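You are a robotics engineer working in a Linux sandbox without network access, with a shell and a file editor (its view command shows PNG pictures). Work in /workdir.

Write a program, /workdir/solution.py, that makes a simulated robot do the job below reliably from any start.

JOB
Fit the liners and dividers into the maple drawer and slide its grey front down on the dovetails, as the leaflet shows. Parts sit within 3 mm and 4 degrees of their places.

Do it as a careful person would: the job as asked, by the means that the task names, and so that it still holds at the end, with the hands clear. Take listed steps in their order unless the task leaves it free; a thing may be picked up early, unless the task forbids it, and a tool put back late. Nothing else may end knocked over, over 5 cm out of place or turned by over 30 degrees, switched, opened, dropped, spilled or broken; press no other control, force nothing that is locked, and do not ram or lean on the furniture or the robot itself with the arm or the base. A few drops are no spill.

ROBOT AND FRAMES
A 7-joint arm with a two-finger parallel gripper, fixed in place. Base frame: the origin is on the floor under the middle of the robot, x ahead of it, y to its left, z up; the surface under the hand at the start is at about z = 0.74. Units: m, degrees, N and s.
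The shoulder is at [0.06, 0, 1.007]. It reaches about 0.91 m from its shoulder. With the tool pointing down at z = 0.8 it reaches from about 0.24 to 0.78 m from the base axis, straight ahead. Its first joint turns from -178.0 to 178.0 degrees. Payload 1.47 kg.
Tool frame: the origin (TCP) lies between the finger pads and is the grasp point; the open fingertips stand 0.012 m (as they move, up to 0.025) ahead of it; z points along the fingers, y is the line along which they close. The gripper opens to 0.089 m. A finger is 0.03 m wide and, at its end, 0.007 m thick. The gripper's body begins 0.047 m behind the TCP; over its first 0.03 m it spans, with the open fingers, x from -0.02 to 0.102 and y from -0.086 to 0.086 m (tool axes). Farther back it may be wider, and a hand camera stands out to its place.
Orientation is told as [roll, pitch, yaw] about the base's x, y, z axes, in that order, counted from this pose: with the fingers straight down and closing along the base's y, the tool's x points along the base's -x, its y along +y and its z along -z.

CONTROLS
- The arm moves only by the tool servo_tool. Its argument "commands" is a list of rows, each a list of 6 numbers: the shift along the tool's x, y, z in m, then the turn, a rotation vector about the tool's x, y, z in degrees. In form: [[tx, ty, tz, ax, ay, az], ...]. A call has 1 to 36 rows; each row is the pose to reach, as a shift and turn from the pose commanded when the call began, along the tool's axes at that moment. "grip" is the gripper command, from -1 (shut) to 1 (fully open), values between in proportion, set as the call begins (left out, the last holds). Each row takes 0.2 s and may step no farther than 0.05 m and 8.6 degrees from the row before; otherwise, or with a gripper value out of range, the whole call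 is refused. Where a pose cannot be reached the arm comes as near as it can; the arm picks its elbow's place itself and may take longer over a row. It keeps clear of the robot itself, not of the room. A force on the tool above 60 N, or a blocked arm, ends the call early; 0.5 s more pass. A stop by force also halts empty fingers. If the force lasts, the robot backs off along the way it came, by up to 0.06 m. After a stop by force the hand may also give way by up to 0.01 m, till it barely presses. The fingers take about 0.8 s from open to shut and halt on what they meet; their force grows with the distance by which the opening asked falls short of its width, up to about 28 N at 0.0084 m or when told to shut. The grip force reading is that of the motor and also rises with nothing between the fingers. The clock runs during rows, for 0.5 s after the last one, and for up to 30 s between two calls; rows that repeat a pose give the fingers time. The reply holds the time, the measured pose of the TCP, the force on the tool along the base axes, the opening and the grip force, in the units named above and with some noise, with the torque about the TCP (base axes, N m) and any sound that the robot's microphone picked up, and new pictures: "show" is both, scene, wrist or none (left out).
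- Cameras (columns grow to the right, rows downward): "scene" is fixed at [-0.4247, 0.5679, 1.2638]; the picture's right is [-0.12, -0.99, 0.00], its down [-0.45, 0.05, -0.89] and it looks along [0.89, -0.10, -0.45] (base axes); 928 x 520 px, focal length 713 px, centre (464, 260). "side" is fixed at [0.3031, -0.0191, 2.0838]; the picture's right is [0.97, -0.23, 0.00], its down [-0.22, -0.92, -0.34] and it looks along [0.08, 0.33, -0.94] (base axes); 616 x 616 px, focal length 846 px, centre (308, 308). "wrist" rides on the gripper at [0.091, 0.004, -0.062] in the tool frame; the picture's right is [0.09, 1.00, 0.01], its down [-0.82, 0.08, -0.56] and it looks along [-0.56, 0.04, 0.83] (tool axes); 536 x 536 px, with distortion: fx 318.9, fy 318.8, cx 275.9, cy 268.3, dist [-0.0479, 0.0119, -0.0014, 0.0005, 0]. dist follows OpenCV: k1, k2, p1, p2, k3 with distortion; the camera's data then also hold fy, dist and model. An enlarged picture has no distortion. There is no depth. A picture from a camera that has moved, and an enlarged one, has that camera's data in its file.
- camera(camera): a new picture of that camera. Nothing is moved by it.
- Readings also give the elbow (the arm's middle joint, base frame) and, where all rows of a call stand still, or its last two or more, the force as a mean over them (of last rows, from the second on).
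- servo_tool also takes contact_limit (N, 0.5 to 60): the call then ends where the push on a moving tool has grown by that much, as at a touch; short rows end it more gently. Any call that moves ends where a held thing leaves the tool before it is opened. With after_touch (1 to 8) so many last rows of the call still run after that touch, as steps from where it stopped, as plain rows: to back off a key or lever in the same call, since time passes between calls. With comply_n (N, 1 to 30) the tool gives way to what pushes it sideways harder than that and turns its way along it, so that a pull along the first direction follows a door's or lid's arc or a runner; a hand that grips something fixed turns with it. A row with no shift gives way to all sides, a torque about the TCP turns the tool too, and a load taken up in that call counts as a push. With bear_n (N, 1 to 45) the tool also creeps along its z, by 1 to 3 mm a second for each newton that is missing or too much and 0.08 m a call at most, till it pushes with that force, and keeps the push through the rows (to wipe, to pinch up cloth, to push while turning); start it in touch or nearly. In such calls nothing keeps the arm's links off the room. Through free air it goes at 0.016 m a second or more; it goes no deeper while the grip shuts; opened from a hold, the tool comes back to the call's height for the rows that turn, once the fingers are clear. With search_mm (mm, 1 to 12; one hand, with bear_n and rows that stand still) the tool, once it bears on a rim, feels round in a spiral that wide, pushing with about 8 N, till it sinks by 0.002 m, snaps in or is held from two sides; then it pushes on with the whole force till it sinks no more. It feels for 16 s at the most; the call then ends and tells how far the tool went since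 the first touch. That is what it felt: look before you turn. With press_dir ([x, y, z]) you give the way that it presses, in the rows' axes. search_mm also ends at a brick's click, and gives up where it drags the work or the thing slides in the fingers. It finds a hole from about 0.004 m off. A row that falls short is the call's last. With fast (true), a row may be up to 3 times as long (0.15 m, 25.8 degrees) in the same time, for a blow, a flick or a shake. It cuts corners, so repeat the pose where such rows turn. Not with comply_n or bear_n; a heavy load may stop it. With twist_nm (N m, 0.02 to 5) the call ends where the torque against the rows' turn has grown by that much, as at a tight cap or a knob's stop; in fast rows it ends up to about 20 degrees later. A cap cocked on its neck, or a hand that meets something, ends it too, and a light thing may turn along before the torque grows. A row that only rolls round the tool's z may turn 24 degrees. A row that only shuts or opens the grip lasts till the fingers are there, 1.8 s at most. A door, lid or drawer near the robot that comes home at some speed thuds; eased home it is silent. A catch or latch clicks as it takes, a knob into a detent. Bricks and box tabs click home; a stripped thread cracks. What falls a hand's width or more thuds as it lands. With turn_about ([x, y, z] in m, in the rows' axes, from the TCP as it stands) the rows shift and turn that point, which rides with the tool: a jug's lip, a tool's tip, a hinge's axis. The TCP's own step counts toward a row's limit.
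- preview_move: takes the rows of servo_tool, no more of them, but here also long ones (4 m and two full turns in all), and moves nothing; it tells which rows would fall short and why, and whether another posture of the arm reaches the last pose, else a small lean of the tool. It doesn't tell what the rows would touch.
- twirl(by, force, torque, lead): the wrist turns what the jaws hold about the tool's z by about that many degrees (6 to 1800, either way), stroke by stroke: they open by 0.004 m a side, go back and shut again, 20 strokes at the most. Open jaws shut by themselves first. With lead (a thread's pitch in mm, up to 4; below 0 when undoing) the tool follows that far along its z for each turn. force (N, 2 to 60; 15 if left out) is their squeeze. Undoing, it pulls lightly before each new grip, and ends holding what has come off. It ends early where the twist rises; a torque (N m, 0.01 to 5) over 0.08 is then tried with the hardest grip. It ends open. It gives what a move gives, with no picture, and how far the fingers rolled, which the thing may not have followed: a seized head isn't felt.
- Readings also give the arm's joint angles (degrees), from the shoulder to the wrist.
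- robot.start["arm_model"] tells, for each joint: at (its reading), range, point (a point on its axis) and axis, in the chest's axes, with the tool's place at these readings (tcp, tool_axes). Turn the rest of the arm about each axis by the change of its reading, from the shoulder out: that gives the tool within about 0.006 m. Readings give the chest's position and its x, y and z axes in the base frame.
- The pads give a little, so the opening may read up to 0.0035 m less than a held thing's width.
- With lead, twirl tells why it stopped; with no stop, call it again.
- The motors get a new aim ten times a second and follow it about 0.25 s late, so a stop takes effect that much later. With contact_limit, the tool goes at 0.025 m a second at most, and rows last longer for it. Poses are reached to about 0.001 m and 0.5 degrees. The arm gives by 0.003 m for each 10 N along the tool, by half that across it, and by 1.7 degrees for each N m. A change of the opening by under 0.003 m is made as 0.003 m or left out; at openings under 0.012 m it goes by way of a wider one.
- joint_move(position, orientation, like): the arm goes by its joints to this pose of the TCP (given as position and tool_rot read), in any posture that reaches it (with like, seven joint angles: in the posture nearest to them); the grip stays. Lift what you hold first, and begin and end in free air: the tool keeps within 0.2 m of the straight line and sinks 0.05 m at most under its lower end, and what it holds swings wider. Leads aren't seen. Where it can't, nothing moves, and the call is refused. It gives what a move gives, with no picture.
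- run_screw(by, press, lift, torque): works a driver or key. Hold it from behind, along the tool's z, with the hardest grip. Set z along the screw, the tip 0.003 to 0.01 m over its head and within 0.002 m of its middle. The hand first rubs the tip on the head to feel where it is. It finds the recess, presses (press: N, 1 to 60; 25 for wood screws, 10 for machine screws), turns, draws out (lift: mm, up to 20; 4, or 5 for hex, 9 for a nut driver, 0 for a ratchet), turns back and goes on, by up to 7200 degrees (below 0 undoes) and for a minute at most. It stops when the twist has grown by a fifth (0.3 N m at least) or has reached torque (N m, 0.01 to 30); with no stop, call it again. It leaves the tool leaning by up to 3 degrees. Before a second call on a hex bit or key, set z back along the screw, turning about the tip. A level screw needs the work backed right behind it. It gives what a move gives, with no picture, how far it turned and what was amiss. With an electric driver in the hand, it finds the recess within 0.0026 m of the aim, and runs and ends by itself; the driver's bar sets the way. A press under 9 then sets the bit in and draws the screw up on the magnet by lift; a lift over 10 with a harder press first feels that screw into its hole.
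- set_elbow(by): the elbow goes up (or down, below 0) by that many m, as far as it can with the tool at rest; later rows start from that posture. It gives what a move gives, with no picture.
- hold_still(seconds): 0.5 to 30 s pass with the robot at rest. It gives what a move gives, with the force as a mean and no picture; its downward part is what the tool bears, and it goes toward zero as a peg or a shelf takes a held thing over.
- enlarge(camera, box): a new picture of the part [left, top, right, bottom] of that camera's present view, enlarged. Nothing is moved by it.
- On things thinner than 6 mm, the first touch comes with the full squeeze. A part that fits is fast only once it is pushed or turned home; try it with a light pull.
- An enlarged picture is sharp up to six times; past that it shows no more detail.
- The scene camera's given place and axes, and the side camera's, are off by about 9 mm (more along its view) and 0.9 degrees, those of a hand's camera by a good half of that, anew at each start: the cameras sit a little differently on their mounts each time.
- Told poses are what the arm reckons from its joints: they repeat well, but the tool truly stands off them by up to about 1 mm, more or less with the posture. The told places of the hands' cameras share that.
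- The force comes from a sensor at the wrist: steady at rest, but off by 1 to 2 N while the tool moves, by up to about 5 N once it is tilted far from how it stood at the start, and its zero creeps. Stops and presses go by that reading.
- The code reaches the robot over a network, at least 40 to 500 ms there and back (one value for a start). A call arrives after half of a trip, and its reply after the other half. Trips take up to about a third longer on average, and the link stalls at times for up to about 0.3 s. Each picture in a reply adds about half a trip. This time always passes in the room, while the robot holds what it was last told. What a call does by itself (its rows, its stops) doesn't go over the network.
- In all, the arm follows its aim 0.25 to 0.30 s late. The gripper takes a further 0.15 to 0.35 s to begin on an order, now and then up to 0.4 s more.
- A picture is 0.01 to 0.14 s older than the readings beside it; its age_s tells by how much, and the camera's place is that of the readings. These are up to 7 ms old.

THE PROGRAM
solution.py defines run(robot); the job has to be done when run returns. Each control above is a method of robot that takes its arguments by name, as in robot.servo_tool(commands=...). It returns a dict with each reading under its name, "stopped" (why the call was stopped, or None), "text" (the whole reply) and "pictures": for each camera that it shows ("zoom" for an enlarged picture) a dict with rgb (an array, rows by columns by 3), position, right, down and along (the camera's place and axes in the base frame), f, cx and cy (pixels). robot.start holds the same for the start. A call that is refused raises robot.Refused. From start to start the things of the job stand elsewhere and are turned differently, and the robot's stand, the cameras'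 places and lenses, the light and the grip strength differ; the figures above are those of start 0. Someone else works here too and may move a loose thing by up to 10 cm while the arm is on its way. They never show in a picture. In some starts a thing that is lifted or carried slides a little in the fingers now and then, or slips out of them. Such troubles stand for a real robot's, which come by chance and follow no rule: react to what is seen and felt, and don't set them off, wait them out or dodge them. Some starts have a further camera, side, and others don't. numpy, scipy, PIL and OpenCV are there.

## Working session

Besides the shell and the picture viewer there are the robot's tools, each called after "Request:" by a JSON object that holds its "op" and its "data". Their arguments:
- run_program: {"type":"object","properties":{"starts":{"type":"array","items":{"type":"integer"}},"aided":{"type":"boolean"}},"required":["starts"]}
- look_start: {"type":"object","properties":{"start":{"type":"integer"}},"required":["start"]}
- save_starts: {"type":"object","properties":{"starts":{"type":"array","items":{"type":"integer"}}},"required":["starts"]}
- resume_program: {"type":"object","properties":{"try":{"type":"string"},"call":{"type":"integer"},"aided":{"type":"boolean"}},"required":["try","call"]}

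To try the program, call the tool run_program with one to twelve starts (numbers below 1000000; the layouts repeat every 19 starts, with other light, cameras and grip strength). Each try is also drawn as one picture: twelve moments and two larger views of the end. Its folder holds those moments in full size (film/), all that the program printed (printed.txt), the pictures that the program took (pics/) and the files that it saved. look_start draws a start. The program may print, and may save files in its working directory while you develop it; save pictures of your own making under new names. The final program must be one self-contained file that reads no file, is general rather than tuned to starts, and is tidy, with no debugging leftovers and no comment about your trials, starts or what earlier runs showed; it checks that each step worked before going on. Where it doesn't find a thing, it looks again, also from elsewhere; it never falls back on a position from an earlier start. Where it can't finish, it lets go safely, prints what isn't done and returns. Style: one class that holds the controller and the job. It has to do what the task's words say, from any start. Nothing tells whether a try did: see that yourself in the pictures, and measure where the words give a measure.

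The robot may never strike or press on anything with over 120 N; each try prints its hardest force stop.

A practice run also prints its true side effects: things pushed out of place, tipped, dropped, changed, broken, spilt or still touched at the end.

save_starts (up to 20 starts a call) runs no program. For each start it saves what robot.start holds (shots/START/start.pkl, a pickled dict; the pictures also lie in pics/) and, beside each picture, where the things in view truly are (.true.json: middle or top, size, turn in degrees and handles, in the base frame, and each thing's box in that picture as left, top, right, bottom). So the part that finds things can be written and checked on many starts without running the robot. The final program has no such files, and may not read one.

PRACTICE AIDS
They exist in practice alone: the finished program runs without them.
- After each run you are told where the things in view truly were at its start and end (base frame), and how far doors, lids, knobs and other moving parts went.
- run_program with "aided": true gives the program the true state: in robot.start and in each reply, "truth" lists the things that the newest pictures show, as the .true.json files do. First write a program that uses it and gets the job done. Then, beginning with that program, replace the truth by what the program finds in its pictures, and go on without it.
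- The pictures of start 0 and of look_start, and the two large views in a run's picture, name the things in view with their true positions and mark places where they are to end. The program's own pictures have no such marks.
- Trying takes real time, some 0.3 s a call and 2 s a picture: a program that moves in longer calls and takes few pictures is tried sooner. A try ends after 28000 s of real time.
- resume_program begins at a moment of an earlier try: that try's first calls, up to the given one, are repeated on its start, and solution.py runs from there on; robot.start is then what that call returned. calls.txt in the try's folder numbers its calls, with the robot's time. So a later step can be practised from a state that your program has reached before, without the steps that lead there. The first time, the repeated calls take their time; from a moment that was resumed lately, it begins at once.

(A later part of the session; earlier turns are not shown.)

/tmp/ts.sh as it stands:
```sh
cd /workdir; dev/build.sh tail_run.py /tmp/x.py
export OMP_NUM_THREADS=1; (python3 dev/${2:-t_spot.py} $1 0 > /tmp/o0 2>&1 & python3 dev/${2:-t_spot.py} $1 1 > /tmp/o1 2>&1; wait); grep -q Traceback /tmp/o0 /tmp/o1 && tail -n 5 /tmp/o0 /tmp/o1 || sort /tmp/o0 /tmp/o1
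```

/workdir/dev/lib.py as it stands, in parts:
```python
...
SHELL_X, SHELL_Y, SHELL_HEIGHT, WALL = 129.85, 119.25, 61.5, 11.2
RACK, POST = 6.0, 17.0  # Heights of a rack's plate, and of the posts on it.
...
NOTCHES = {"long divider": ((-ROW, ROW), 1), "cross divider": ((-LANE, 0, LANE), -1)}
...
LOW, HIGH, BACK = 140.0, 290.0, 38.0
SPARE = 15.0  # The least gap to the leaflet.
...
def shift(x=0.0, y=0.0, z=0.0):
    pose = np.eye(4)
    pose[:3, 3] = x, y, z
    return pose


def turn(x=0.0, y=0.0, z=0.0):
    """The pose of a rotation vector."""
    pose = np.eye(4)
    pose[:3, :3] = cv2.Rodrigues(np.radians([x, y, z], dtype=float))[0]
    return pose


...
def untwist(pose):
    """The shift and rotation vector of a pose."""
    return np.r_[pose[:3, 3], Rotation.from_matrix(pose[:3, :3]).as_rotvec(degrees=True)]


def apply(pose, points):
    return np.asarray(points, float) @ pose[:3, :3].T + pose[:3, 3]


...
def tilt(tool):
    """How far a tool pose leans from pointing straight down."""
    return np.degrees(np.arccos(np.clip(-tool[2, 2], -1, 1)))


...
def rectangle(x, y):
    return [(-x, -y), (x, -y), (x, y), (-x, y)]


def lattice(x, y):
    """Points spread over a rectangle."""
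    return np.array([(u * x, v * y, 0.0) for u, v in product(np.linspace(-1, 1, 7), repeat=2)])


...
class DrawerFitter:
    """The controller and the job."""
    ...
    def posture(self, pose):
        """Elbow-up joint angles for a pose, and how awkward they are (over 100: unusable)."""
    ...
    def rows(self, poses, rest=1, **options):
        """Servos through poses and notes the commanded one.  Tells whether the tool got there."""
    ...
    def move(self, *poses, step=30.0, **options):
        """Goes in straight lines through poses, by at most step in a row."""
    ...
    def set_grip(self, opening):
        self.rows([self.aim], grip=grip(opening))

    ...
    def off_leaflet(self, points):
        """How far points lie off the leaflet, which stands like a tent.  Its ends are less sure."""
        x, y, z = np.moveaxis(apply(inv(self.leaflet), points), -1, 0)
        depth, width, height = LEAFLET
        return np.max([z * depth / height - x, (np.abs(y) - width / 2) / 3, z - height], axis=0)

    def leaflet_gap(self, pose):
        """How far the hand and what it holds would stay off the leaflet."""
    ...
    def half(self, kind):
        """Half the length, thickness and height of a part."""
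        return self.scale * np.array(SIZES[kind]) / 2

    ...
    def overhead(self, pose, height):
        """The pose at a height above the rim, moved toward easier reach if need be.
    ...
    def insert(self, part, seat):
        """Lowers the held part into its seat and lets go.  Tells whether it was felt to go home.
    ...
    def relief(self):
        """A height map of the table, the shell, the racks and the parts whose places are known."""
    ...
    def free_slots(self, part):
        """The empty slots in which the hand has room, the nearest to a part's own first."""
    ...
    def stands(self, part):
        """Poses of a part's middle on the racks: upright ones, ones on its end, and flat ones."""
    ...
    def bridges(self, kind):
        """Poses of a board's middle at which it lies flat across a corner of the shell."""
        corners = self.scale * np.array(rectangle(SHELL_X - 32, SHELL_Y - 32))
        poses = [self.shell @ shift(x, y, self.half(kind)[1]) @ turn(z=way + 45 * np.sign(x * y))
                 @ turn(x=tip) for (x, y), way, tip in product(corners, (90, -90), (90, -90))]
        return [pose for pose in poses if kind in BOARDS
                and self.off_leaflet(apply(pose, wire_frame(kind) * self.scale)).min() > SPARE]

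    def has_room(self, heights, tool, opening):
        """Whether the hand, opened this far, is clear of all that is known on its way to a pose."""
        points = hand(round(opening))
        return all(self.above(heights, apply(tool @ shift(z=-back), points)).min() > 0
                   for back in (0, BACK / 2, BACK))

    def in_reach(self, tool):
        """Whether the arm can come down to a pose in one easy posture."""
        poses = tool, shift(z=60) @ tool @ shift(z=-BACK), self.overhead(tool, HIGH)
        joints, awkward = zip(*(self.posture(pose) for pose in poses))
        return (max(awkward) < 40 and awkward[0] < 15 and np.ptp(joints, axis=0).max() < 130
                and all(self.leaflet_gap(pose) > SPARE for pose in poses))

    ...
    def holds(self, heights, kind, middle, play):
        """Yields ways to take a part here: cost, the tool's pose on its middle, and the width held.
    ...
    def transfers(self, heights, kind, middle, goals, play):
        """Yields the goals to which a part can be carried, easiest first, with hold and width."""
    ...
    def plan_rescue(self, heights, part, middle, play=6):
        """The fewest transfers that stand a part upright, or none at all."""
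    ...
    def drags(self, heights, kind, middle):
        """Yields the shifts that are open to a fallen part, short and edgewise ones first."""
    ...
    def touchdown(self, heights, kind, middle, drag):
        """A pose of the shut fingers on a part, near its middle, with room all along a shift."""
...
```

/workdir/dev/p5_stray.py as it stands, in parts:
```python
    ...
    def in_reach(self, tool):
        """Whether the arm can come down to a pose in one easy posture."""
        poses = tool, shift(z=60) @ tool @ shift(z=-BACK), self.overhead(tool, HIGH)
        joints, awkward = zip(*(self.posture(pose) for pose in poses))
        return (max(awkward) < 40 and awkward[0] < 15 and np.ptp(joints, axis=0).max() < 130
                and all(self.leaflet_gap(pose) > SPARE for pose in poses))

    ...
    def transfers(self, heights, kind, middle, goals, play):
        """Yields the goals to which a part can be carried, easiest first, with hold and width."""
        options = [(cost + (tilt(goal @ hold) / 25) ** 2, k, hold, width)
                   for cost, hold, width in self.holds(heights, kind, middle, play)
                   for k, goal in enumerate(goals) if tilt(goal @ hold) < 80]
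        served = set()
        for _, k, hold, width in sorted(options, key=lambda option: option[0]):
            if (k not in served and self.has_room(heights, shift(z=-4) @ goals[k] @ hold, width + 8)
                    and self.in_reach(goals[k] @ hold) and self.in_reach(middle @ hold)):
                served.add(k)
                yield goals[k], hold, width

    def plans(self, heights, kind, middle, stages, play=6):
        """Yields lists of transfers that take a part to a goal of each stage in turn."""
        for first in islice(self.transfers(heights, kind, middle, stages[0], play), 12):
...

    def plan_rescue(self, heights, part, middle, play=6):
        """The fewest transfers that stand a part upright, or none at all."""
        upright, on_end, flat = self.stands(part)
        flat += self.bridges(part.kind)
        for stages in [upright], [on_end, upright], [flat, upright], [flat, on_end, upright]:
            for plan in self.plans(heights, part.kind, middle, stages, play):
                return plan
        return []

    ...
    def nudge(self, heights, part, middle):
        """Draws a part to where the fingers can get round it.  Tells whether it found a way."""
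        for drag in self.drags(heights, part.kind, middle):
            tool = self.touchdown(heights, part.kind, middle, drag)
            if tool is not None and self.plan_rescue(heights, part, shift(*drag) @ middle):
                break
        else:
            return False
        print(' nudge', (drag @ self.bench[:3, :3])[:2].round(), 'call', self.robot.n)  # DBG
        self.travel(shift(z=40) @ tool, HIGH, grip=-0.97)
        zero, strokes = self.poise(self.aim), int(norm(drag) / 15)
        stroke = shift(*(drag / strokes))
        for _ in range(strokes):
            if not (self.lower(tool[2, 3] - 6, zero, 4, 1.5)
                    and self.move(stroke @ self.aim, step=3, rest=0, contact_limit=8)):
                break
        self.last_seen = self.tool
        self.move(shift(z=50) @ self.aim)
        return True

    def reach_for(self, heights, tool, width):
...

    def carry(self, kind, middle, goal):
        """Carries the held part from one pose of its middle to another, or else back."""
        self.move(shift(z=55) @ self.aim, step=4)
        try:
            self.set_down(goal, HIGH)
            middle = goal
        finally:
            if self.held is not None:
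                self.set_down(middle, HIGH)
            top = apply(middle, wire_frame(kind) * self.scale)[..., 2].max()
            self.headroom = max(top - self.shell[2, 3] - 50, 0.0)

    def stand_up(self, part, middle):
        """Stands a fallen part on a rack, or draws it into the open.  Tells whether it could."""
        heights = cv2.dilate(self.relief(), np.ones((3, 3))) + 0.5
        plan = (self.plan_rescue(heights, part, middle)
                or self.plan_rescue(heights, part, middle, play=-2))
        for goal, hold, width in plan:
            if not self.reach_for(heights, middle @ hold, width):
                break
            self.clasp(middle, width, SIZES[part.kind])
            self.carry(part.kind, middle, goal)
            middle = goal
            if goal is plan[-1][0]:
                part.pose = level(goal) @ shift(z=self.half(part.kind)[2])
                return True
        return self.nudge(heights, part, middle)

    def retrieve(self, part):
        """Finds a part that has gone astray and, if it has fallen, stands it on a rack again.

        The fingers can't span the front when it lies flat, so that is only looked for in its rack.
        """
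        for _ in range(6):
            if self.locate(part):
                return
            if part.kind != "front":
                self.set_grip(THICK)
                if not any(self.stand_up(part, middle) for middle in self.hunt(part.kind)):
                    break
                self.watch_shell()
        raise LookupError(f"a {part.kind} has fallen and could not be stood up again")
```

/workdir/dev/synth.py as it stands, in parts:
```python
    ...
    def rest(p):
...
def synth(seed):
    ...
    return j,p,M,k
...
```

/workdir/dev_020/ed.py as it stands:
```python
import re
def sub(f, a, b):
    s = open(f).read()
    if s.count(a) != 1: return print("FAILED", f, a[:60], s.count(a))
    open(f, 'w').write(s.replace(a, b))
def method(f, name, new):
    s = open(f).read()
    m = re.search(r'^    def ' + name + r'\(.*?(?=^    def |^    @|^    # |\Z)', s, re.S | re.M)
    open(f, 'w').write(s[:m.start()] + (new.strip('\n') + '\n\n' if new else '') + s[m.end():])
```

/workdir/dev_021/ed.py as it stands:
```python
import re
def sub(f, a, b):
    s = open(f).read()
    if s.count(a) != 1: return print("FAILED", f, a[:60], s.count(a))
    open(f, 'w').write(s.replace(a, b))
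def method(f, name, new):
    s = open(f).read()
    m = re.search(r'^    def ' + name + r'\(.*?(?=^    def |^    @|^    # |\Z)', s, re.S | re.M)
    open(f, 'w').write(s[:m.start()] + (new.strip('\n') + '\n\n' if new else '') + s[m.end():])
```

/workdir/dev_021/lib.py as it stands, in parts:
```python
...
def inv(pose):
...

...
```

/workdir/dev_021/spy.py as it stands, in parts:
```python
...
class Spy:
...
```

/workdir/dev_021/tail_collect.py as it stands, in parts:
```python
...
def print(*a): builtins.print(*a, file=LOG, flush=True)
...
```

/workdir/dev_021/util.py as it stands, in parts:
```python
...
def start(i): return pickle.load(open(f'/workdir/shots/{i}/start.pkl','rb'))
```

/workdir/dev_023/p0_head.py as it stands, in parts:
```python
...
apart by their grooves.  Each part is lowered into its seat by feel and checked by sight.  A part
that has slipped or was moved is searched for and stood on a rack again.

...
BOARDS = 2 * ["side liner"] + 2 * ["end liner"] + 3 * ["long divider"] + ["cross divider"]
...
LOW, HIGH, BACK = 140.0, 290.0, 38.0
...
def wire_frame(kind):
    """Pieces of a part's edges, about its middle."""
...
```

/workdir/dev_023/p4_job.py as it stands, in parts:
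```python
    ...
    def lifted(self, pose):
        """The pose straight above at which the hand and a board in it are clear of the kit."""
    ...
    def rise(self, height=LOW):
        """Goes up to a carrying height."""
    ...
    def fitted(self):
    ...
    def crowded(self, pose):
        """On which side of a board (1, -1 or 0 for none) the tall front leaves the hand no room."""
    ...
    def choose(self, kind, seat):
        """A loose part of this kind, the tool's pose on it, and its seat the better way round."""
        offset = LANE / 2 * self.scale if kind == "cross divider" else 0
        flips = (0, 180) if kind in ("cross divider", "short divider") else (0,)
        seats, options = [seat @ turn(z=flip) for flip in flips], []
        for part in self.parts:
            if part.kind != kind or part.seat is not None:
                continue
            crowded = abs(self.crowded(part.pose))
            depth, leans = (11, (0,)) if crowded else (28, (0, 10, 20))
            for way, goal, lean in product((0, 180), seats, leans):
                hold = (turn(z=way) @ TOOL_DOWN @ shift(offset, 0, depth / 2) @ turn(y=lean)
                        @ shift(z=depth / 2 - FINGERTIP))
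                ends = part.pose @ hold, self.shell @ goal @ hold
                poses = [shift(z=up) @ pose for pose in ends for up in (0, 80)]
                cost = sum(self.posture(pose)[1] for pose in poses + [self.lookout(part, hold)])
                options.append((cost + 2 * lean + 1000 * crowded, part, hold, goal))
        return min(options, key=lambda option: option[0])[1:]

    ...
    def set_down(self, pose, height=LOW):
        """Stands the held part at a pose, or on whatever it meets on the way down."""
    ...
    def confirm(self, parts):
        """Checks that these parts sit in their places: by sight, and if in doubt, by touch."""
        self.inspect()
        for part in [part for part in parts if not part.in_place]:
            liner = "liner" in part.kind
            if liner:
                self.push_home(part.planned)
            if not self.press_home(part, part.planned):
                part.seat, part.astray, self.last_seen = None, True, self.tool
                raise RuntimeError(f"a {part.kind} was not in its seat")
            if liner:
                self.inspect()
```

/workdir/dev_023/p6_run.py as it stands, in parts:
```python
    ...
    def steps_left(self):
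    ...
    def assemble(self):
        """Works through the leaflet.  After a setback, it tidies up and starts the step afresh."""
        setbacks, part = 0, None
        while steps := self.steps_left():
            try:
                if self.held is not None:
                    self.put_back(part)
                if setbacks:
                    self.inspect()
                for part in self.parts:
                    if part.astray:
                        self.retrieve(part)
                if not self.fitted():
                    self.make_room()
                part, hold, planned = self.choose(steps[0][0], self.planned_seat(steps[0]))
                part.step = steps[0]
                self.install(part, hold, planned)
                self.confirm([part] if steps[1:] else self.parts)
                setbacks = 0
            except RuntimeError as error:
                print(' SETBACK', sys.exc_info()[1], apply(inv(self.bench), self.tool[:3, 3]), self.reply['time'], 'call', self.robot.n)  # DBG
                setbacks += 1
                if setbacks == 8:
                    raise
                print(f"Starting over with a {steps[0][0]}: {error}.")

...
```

View /tmp/v.png

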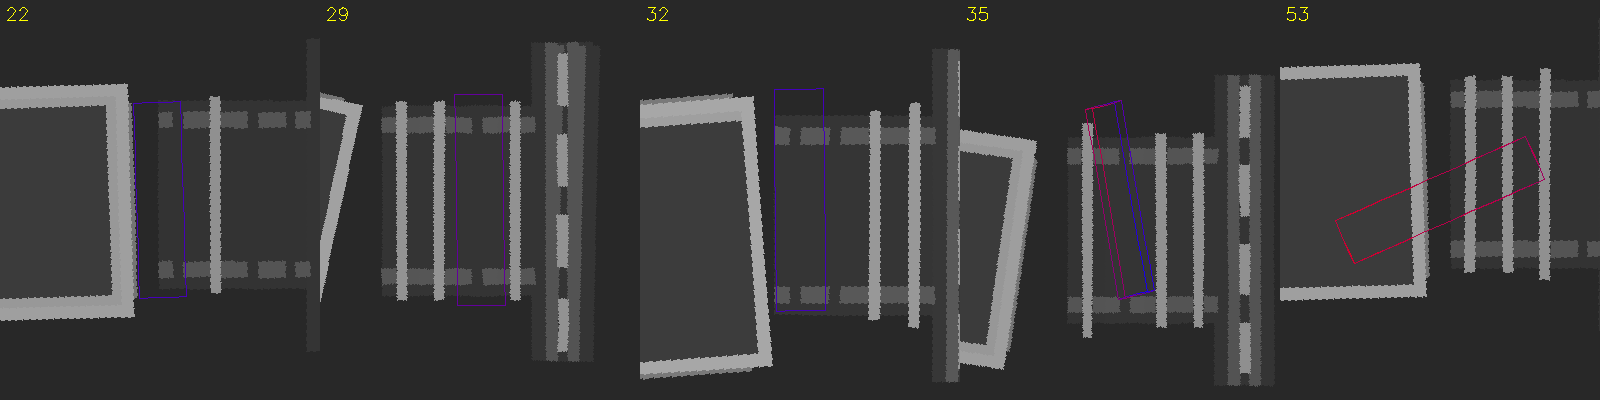

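```bash
cd /workdir && cat > /tmp/t1.py <<'EOF'
import sys,re; sys.path.insert(0,'/workdir/dev')
from synth import *
from collections import Counter
for seed in eval(sys.argv[1]):
    j,p,M,k=synth(seed); H=cv2.dilate(j.relief(), np.ones((3, 3))) + 0.5
    up,end,flat=j.stands(p); B=j.bridges(p.kind)
    print(seed,'slots',[round((inv(j.bench)@s)[1,3]) for s in j.free_slots(p)],'bridges',len(B),'holds',len(list(j.holds(H,p.kind,M,6))))
    print('  end>up',[len(list(j.transfers(H,p.kind,e,up,6))) for e in end[::2]])
    print('  M>end',len(list(j.transfers(H,p.kind,M,end,6))),'M>B',len(list(j.transfers(H,p.kind,M,B,6))),'B>end',[len(list(j.transfers(H,p.kind,b,end,6))) for b in B[::4]])
    for name,src,goals in (('M>B',M,B),('B>end',B[0],end)):
        C=Counter()
        for c,h,w in j.holds(H,p.kind,src,6):
            for g in goals:
                t=g@h
                C['tilt' if tilt(t)>=80 else 'room' if not j.has_room(H,shift(z=-4)@t,w+8) else 'reach' if not j.in_reach(t) else 'OK']+=1
        print('  ',name,dict(C))
EOF
python3 /tmp/t1.py '[900,29,32,53]'
```

```text
900 slots [159, -251] bridges 16 holds 10
  end>up [2, 1, 1, 2, 1, 1, 1, 1]
  M>end 0 M>B 0 B>end [8, 8, 15, 15]
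   M>B {'room': 52, 'tilt': 80, 'OK': 14, 'reach': 14}
   B>end {'tilt': 608, 'room': 309, 'OK': 268, 'reach': 31}
29 slots [-257] bridges 16 holds 0
  end>up [0, 0, 0, 0]
  M>end 0 M>B 0 B>end [8, 4, 4, 8]
   M>B {}
   B>end {'tilt': 720, 'OK': 242, 'room': 206}
32 slots [-156, -196] bridges 16 holds 18
  end>up [0, 0, 0, 0, 0, 0, 0, 0]
  M>end 8 M>B 4 B>end [16, 8, 8, 16]
   M>B {'room': 72, 'tilt': 144, 'reach': 43, 'OK': 29}
   B>end {'tilt': 1528, 'OK': 456, 'room': 424, 'reach': 72}
53 slots [-287] bridges 16 holds 189
  end>up [0, 0, 0, 0]
  M>end 8 M>B 8 B>end [8, 4, 8, 8]
   M>B {'reach': 137, 'tilt': 1512, 'OK': 236, 'room': 1139}
   B>end {'tilt': 728, 'OK': 276, 'room': 180}
```

```bash
cd /workdir && cat > /tmp/t1.py <<'EOF'
import sys,re; sys.path.insert(0,'/workdir/dev')
from synth import *
from collections import Counter
def why(j,tool):
    poses = tool, shift(z=60) @ tool @ shift(z=-BACK), j.overhead(tool, HIGH)
    joints, awkward = zip(*(j.posture(pose) for pose in poses))
    g=[j.leaflet_gap(q) for q in poses]
    return 'leaf%d'%(10*round(min(g)/10)) if min(g)<SPARE else 'awk%s'%([min(round(a,-1),200) for a in np.int32(awkward).tolist()]) if max(awkward)>=40 or awkward[0]>=15 else 'ptp' if np.ptp(joints,axis=0).max()>=130 else 'OK'
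j,p,M,k=synth(900); H=cv2.dilate(j.relief(), np.ones((3, 3))) + 0.5
print([(round(h[0,3]),round((inv(j.bench)@M@h)[0,2],1),why(j,M@h)) for c,h,w in j.holds(H,p.kind,M,6)])
for seed in eval(sys.argv[1]):
    j,p,M,k=synth(seed); H=cv2.dilate(j.relief(), np.ones((3, 3))) + 0.5
    up,end,flat=j.stands(p); print(seed,'r',norm(up[0][:2,3]).round(),'leaf',untwist(inv(j.bench)@j.leaflet)[:2])
    for e in end[:4:2]:
        C=Counter()
        for c,h,w in j.holds(H,p.kind,e,6):
            for g in up:
                t=g@h
                if tilt(t)<80: C[round((inv(j.bench)@e@h)[0,2],1),why(j,e@h)=='OK',round((inv(j.bench)@t)[0,2],1),'room' if not j.has_room(H,shift(z=-4)@t,w+8) else why(j,t)]+=1
        print('  ',round((inv(j.bench)@e)[0,3]),sorted({(a,c,d) for a,b,c,d in C if b}))
EOF
python3 /tmp/t1.py '[29,32,53]' | sed 's/np.float64//g' | tr -d "'" | cut -c1-1200
```

```text
[(90, (0.1), leaf-30), (103, (0.1), leaf-30), (90, (0.1), leaf0), (103, (0.1), leaf-10), (88, (-0.4), leaf-30), (101, (-0.4), leaf-30), (114, (-0.4), leaf-30), (83, (-0.1), leaf0), (96, (-0.1), leaf-10), (109, (-0.1), leaf-20)]
29 r 550.0 leaf [162.  22.]
   -80 [((-0.7), (-0.7), awk[10, 200, 10]), ((-0.7), (-0.7), leaf10), ((-0.7), (-0.7), room), ((-0.7), (0.7), awk[20, 10, 0]), ((-0.7), (0.7), awk[20, 20, 0]), ((-0.7), (0.7), awk[20, 30, 0]), ((-0.7), (0.7), room), ((-0.5), (-0.9), awk[10, 200, 10]), ((-0.5), (-0.9), leaf10), ((-0.5), (-0.9), room), ((-0.5), (0.9), awk[20, 20, 0]), ((-0.5), (0.9), awk[20, 30, 0]), ((-0.5), (0.9), awk[30, 40, 0]), ((-0.5), (0.9), awk[30, 50, 0]), ((-0.5), (0.9), awk[40, 60, 0]), ((-0.5), (0.9), awk[50, 80, 0]), ((-0.5), (0.9), room), ((-0.3), (-1.0), leaf10), ((-0.3), (-1.0), room), ((-0.3), (1.0), awk[200, 100, 0]), ((-0.3), (1.0), awk[200, 120, 0]), ((-0.3), (1.0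), awk[200, 140, 0]), ((-0.3), (1.0), room), ((0.3), (-1.0), leaf0), ((0.3), (-1.0), room), ((0.3), (1.0), awk[200, 200, 0]), ((0.3), (1.0), room)]
   42 [((-0.3), (-1.0), leaf10), ((-0.3), (-1.0), room), ((-0.3), (1.0), awk[200, 100, 0]), ((-0.3), (1.0), room), ((0.3), (-1.0), leaf0), ((0.3), (-1.0), leaf10), ((0.3), (-1.0), room), ((0.3), (1.0), awk[200, 120, 0]), ((0.3), (1.0), awk[200, 200, 0]), ((0.3), (1.0), room), ((0.5), (-0.9), leaf0), ((0.5), (-0.9), leaf10), ((0.5), (-0.9), room), ((0.5), (0.9), awk[110, 180, 0]), ((0.5), (0.9), awk[20, 30, 0]), ((0.5), (0.9), awk[30, 40, 0]), ((0.5), (0.9), awk[30, 50, 0]), ((0.5), (0.9), awk[40, 60, 0]), ((0.5), (0.9), awk[50, 80, 0]), ((0.5), (0.9), room)]
32 r 452.0 leaf [158.  46.]
   -64 [((-0.7), (-0.7), leaf-10), ((-0.7), (-0.7), leaf0), ((-0.7), (-0.7), leaf10), ((-0.7), (-0.7), room), ((-0.7), (0.7), awk[50, 80, 0]), ((-0.7), (0.7), awk[60, 100, 0]), ((-0.7), (0.7), awk[70, 130, 0]), ((-0.7), (0.7), room), ((-0.5), (-0.9), leaf-10), ((-0.5), (-0.9), leaf-20), ((-0.5), (-0.9), room), ((-0.5), (0.9), awk[110, 170, 0]), ((-0.5), (0.9), awk[60, 90, 0]), ((-0.5), (0.9), awk[80, 110, 0]), ((-0.5), (0.9), awk[80, 130, 0]), ((-0.5), (0.9), room), ((-0.3), (-1.0), leaf-10), ((-0.3), (-1.0), room), ((-0.3), (1.0), room)]
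   64 [((-0.5), (-0.9), leaf-10), ((-0.5), (-0.9), leaf-20), ((-0.5), (-0.9), room), ((-0.5), (0.9), room), ((-0.3), (-1.0), leaf-10), ((-0.3), (-1.0), room), ((-0.3), (1.0), room), ((0.3), (-1.0), leaf-10), ((0.3), (-1.0), leaf-20), ((0.3), (-1.0), room), ((0.3), (1.0), room)]
53 r 564.0 leaf [154.32  34.57]
   -76 [((-0.7), (-0.7), awk[10, 200, 10]), ((-0.7), (-0.7), awk[200, 200, 10]), ((-0.7), (-0.7), awk[30, 200, 10]), ((-0.7), (-0.7), room), ((-0.7), (0.7), awk[20, 10, 0]), ((-0.7), (0.7), awk[20, 20, 0]), ((-0.7), (0.7), awk[20, 30, 0]), ((-0.7), (0.7), room), ((-0.5), (-0.9), awk[200, 200, 10]), ((-0.5), (-0.9), room), ((-0.5), (0.9), awk[20, 30, 0]), ((-0.5), (0.9), awk[50, 80, 0]), ((-0.5), (0.9), room), ((-0.3), (-1.0), room), ((-0.3), (1.0), awk[200, 140, 0]), ((-0.3), (1.0), room), ((0.3), (-1.0), room), ((0.3), (1.0), room)]
   45 [((-0.3), (-1.0), room), ((-0.3), (1.0), awk[200, 140, 0]), ((-0.3), (1.0), room), ((0.3), (-1.0), room), ((0.3), (1.0), room), ((0.5), (-0.9), room), ((0.5), (0.9), room), ((0.7), (-0.7), awk[10, 200, 10]), ((0.7), (-0.7), awk[30, 200, 10]), ((0.7), (-0.7), room), ((0.7), (0.7), awk[20, 10, 0]), ((0.7), (0.7), awk[20, 20, 0])]
```

```bash
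cd /workdir/dev && cat > /tmp/e1.py <<'EOF'
from ed import *
method('p5_stray.py','bridges','')
sub('p5_stray.py','''        flat += self.bridges(part.kind)
''','')
method('p5_stray.py','stands','''    def bridges(self):
        """Frames on the rim in which a board spans one of the shell's corners."""
        corners = self.scale * np.array(rectangle(SHELL_X - 34, SHELL_Y - 34))
        frames = [self.shell @ shift(x, y) @ turn(z=way + 45 * np.sign(x * y))
                  for (x, y), way in product(corners, (90, -90))]
        return [frame for frame in frames
                if self.off_leaflet(apply(frame, lattice(115, 25))).min() > SPARE]

    def stands(self, part):
        """Poses of a part's middle at which it can be set down: upright, on its end, and flat."""
        x, y, z = self.half(part.kind)
        short = part.kind == "short divider"
        posts, post_height, bridges = ((0,), 0, []) if short else ((-62, 62), POST, self.bridges())
        slots = [slot @ turn(z=way) for slot in self.free_slots(part)[:4]
                 for way in range(0, 360, 45 if short else 180)]
        beds = [slot @ shift(z=post_height * self.scale) for slot in slots]
        upright = [floor @ shift(z=z) @ turn(x=tip) for floor in slots + bridges
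                   for tip in ((0,) if part.kind in NOTCHES else (0, 180))]
        on_end = [slot @ shift(at * self.scale, 0, x) @ turn(y=tip)
                  for slot, at, tip in product(slots, posts, (90, -90))]
        flat = [floor @ shift(z=y) @ turn(x=tip) for floor in beds + bridges for tip in (90, -90)]
        return upright, on_end, flat
''')
sub('p5_stray.py','''        """Yields the goals to which a part can be carried, easiest first, with hold and width."""
        options = [(cost + (tilt(goal @ hold) / 25) ** 2, k, hold, width)''','''        """Yields where a part can be carried, with hold and width: easy and low goals first."""
        options = [(cost + (tilt(goal @ hold) / 25) ** 2 + goal[2, 3] / 5, k, hold, width)''')
sub('p5_stray.py','and all(self.leaflet_gap(pose) > SPARE for pose in poses))','and all(self.leaflet_gap(pose) > 0 for pose in poses))')
EOF
PYTHONPATH=. python3 /tmp/e1.py; cd /workdir; timeout 570 bash /tmp/ts.sh '[22,29,32,35,900,53]' synth.py
```

```text
022 FAIL 4 long  [ -21. -157.  -26.] flat0 r538 15s
029 N 0 side  [ -19. -260.  -25.] flat0 r552 5s
032 2 1 side  [  15. -161.  -26.] flat0 r467 1s
035 FAIL 4 long  [  12. -225.  -17.] flat50 r587 23s
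053 2 0 side  [ -42. -144.   11.] flat3 r517 2s
900 2 1 side  [ 54. 163. -29.] flat9 r581 2s
```

```bash
cd /workdir && cat > dev/t_why2.py <<'EOF'
import sys,re; sys.path.insert(0,'/workdir/dev')
from synth import *
for seed in eval(sys.argv[1])[int(sys.argv[2])::2]:
    j,p,M,k=synth(seed); H=cv2.dilate(j.relief(), np.ones((3, 3))) + 0.5; out=[]
    for d in j.drags(H,p.kind,M):
        t=j.touchdown(H,p.kind,M,d)
        out.append('%s%s h%d'%((d@j.bench[:3,:3])[:2].round().astype(int).tolist(),'-' if t is None else '+',len(list(islice(j.holds(H,p.kind,shift(*d)@M,6),9)))))
    plan=j.plan_rescue(H,p,M); m=M; P=[]
    for g,h,w in plan: P.append('w%.0f x%.0f %.0f>%.0f %s'%(w,h[0,3],tilt(m@h),tilt(g@h),apply(inv(j.bench),g[:3,3]).round())); m=g
    print(seed,'holds',len(list(j.holds(H,p.kind,M,-2))),out,P)
EOF
timeout 570 bash /tmp/ts.sh '[22,35,900,32]' t_why2.py
```

```text
22 holds 0 ['[20, 1]+ h0', '[-20, -1]+ h0', '[15, -14]+ h2', '[-14, -15]+ h1', '[1, -20]+ h0', '[45, 1]+ h2', '[-45, -1]+ h1', '[-75, -2]+ h6'] []
32 holds 44 ['[20, 0]+ h9', '[-20, 0]+ h9', '[14, -14]+ h9', '[-14, -14]+ h9', '[0, -20]+ h9', '[-45, 0]+ h0', '[32, -32]+ h9', '[-32, -32]+ h2', '[0, -45]+ h6', '[-75, -1]- h0', '[-110, -1]- h5'] ['w50 x90 15>75 [ -64. -196.   62.]', 'w10 x9 45>45 [  -0. -196.  -24.]']
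35 holds 8 ['[20, 3]+ h6', '[44, 8]+ h9', '[12, 16]+ h9'] []
900 holds 13 [] ['w46 x83 11>75 [  67. -251.   57.]', 'w9 x3 45>45 [   7. -251.  -23.]']
```

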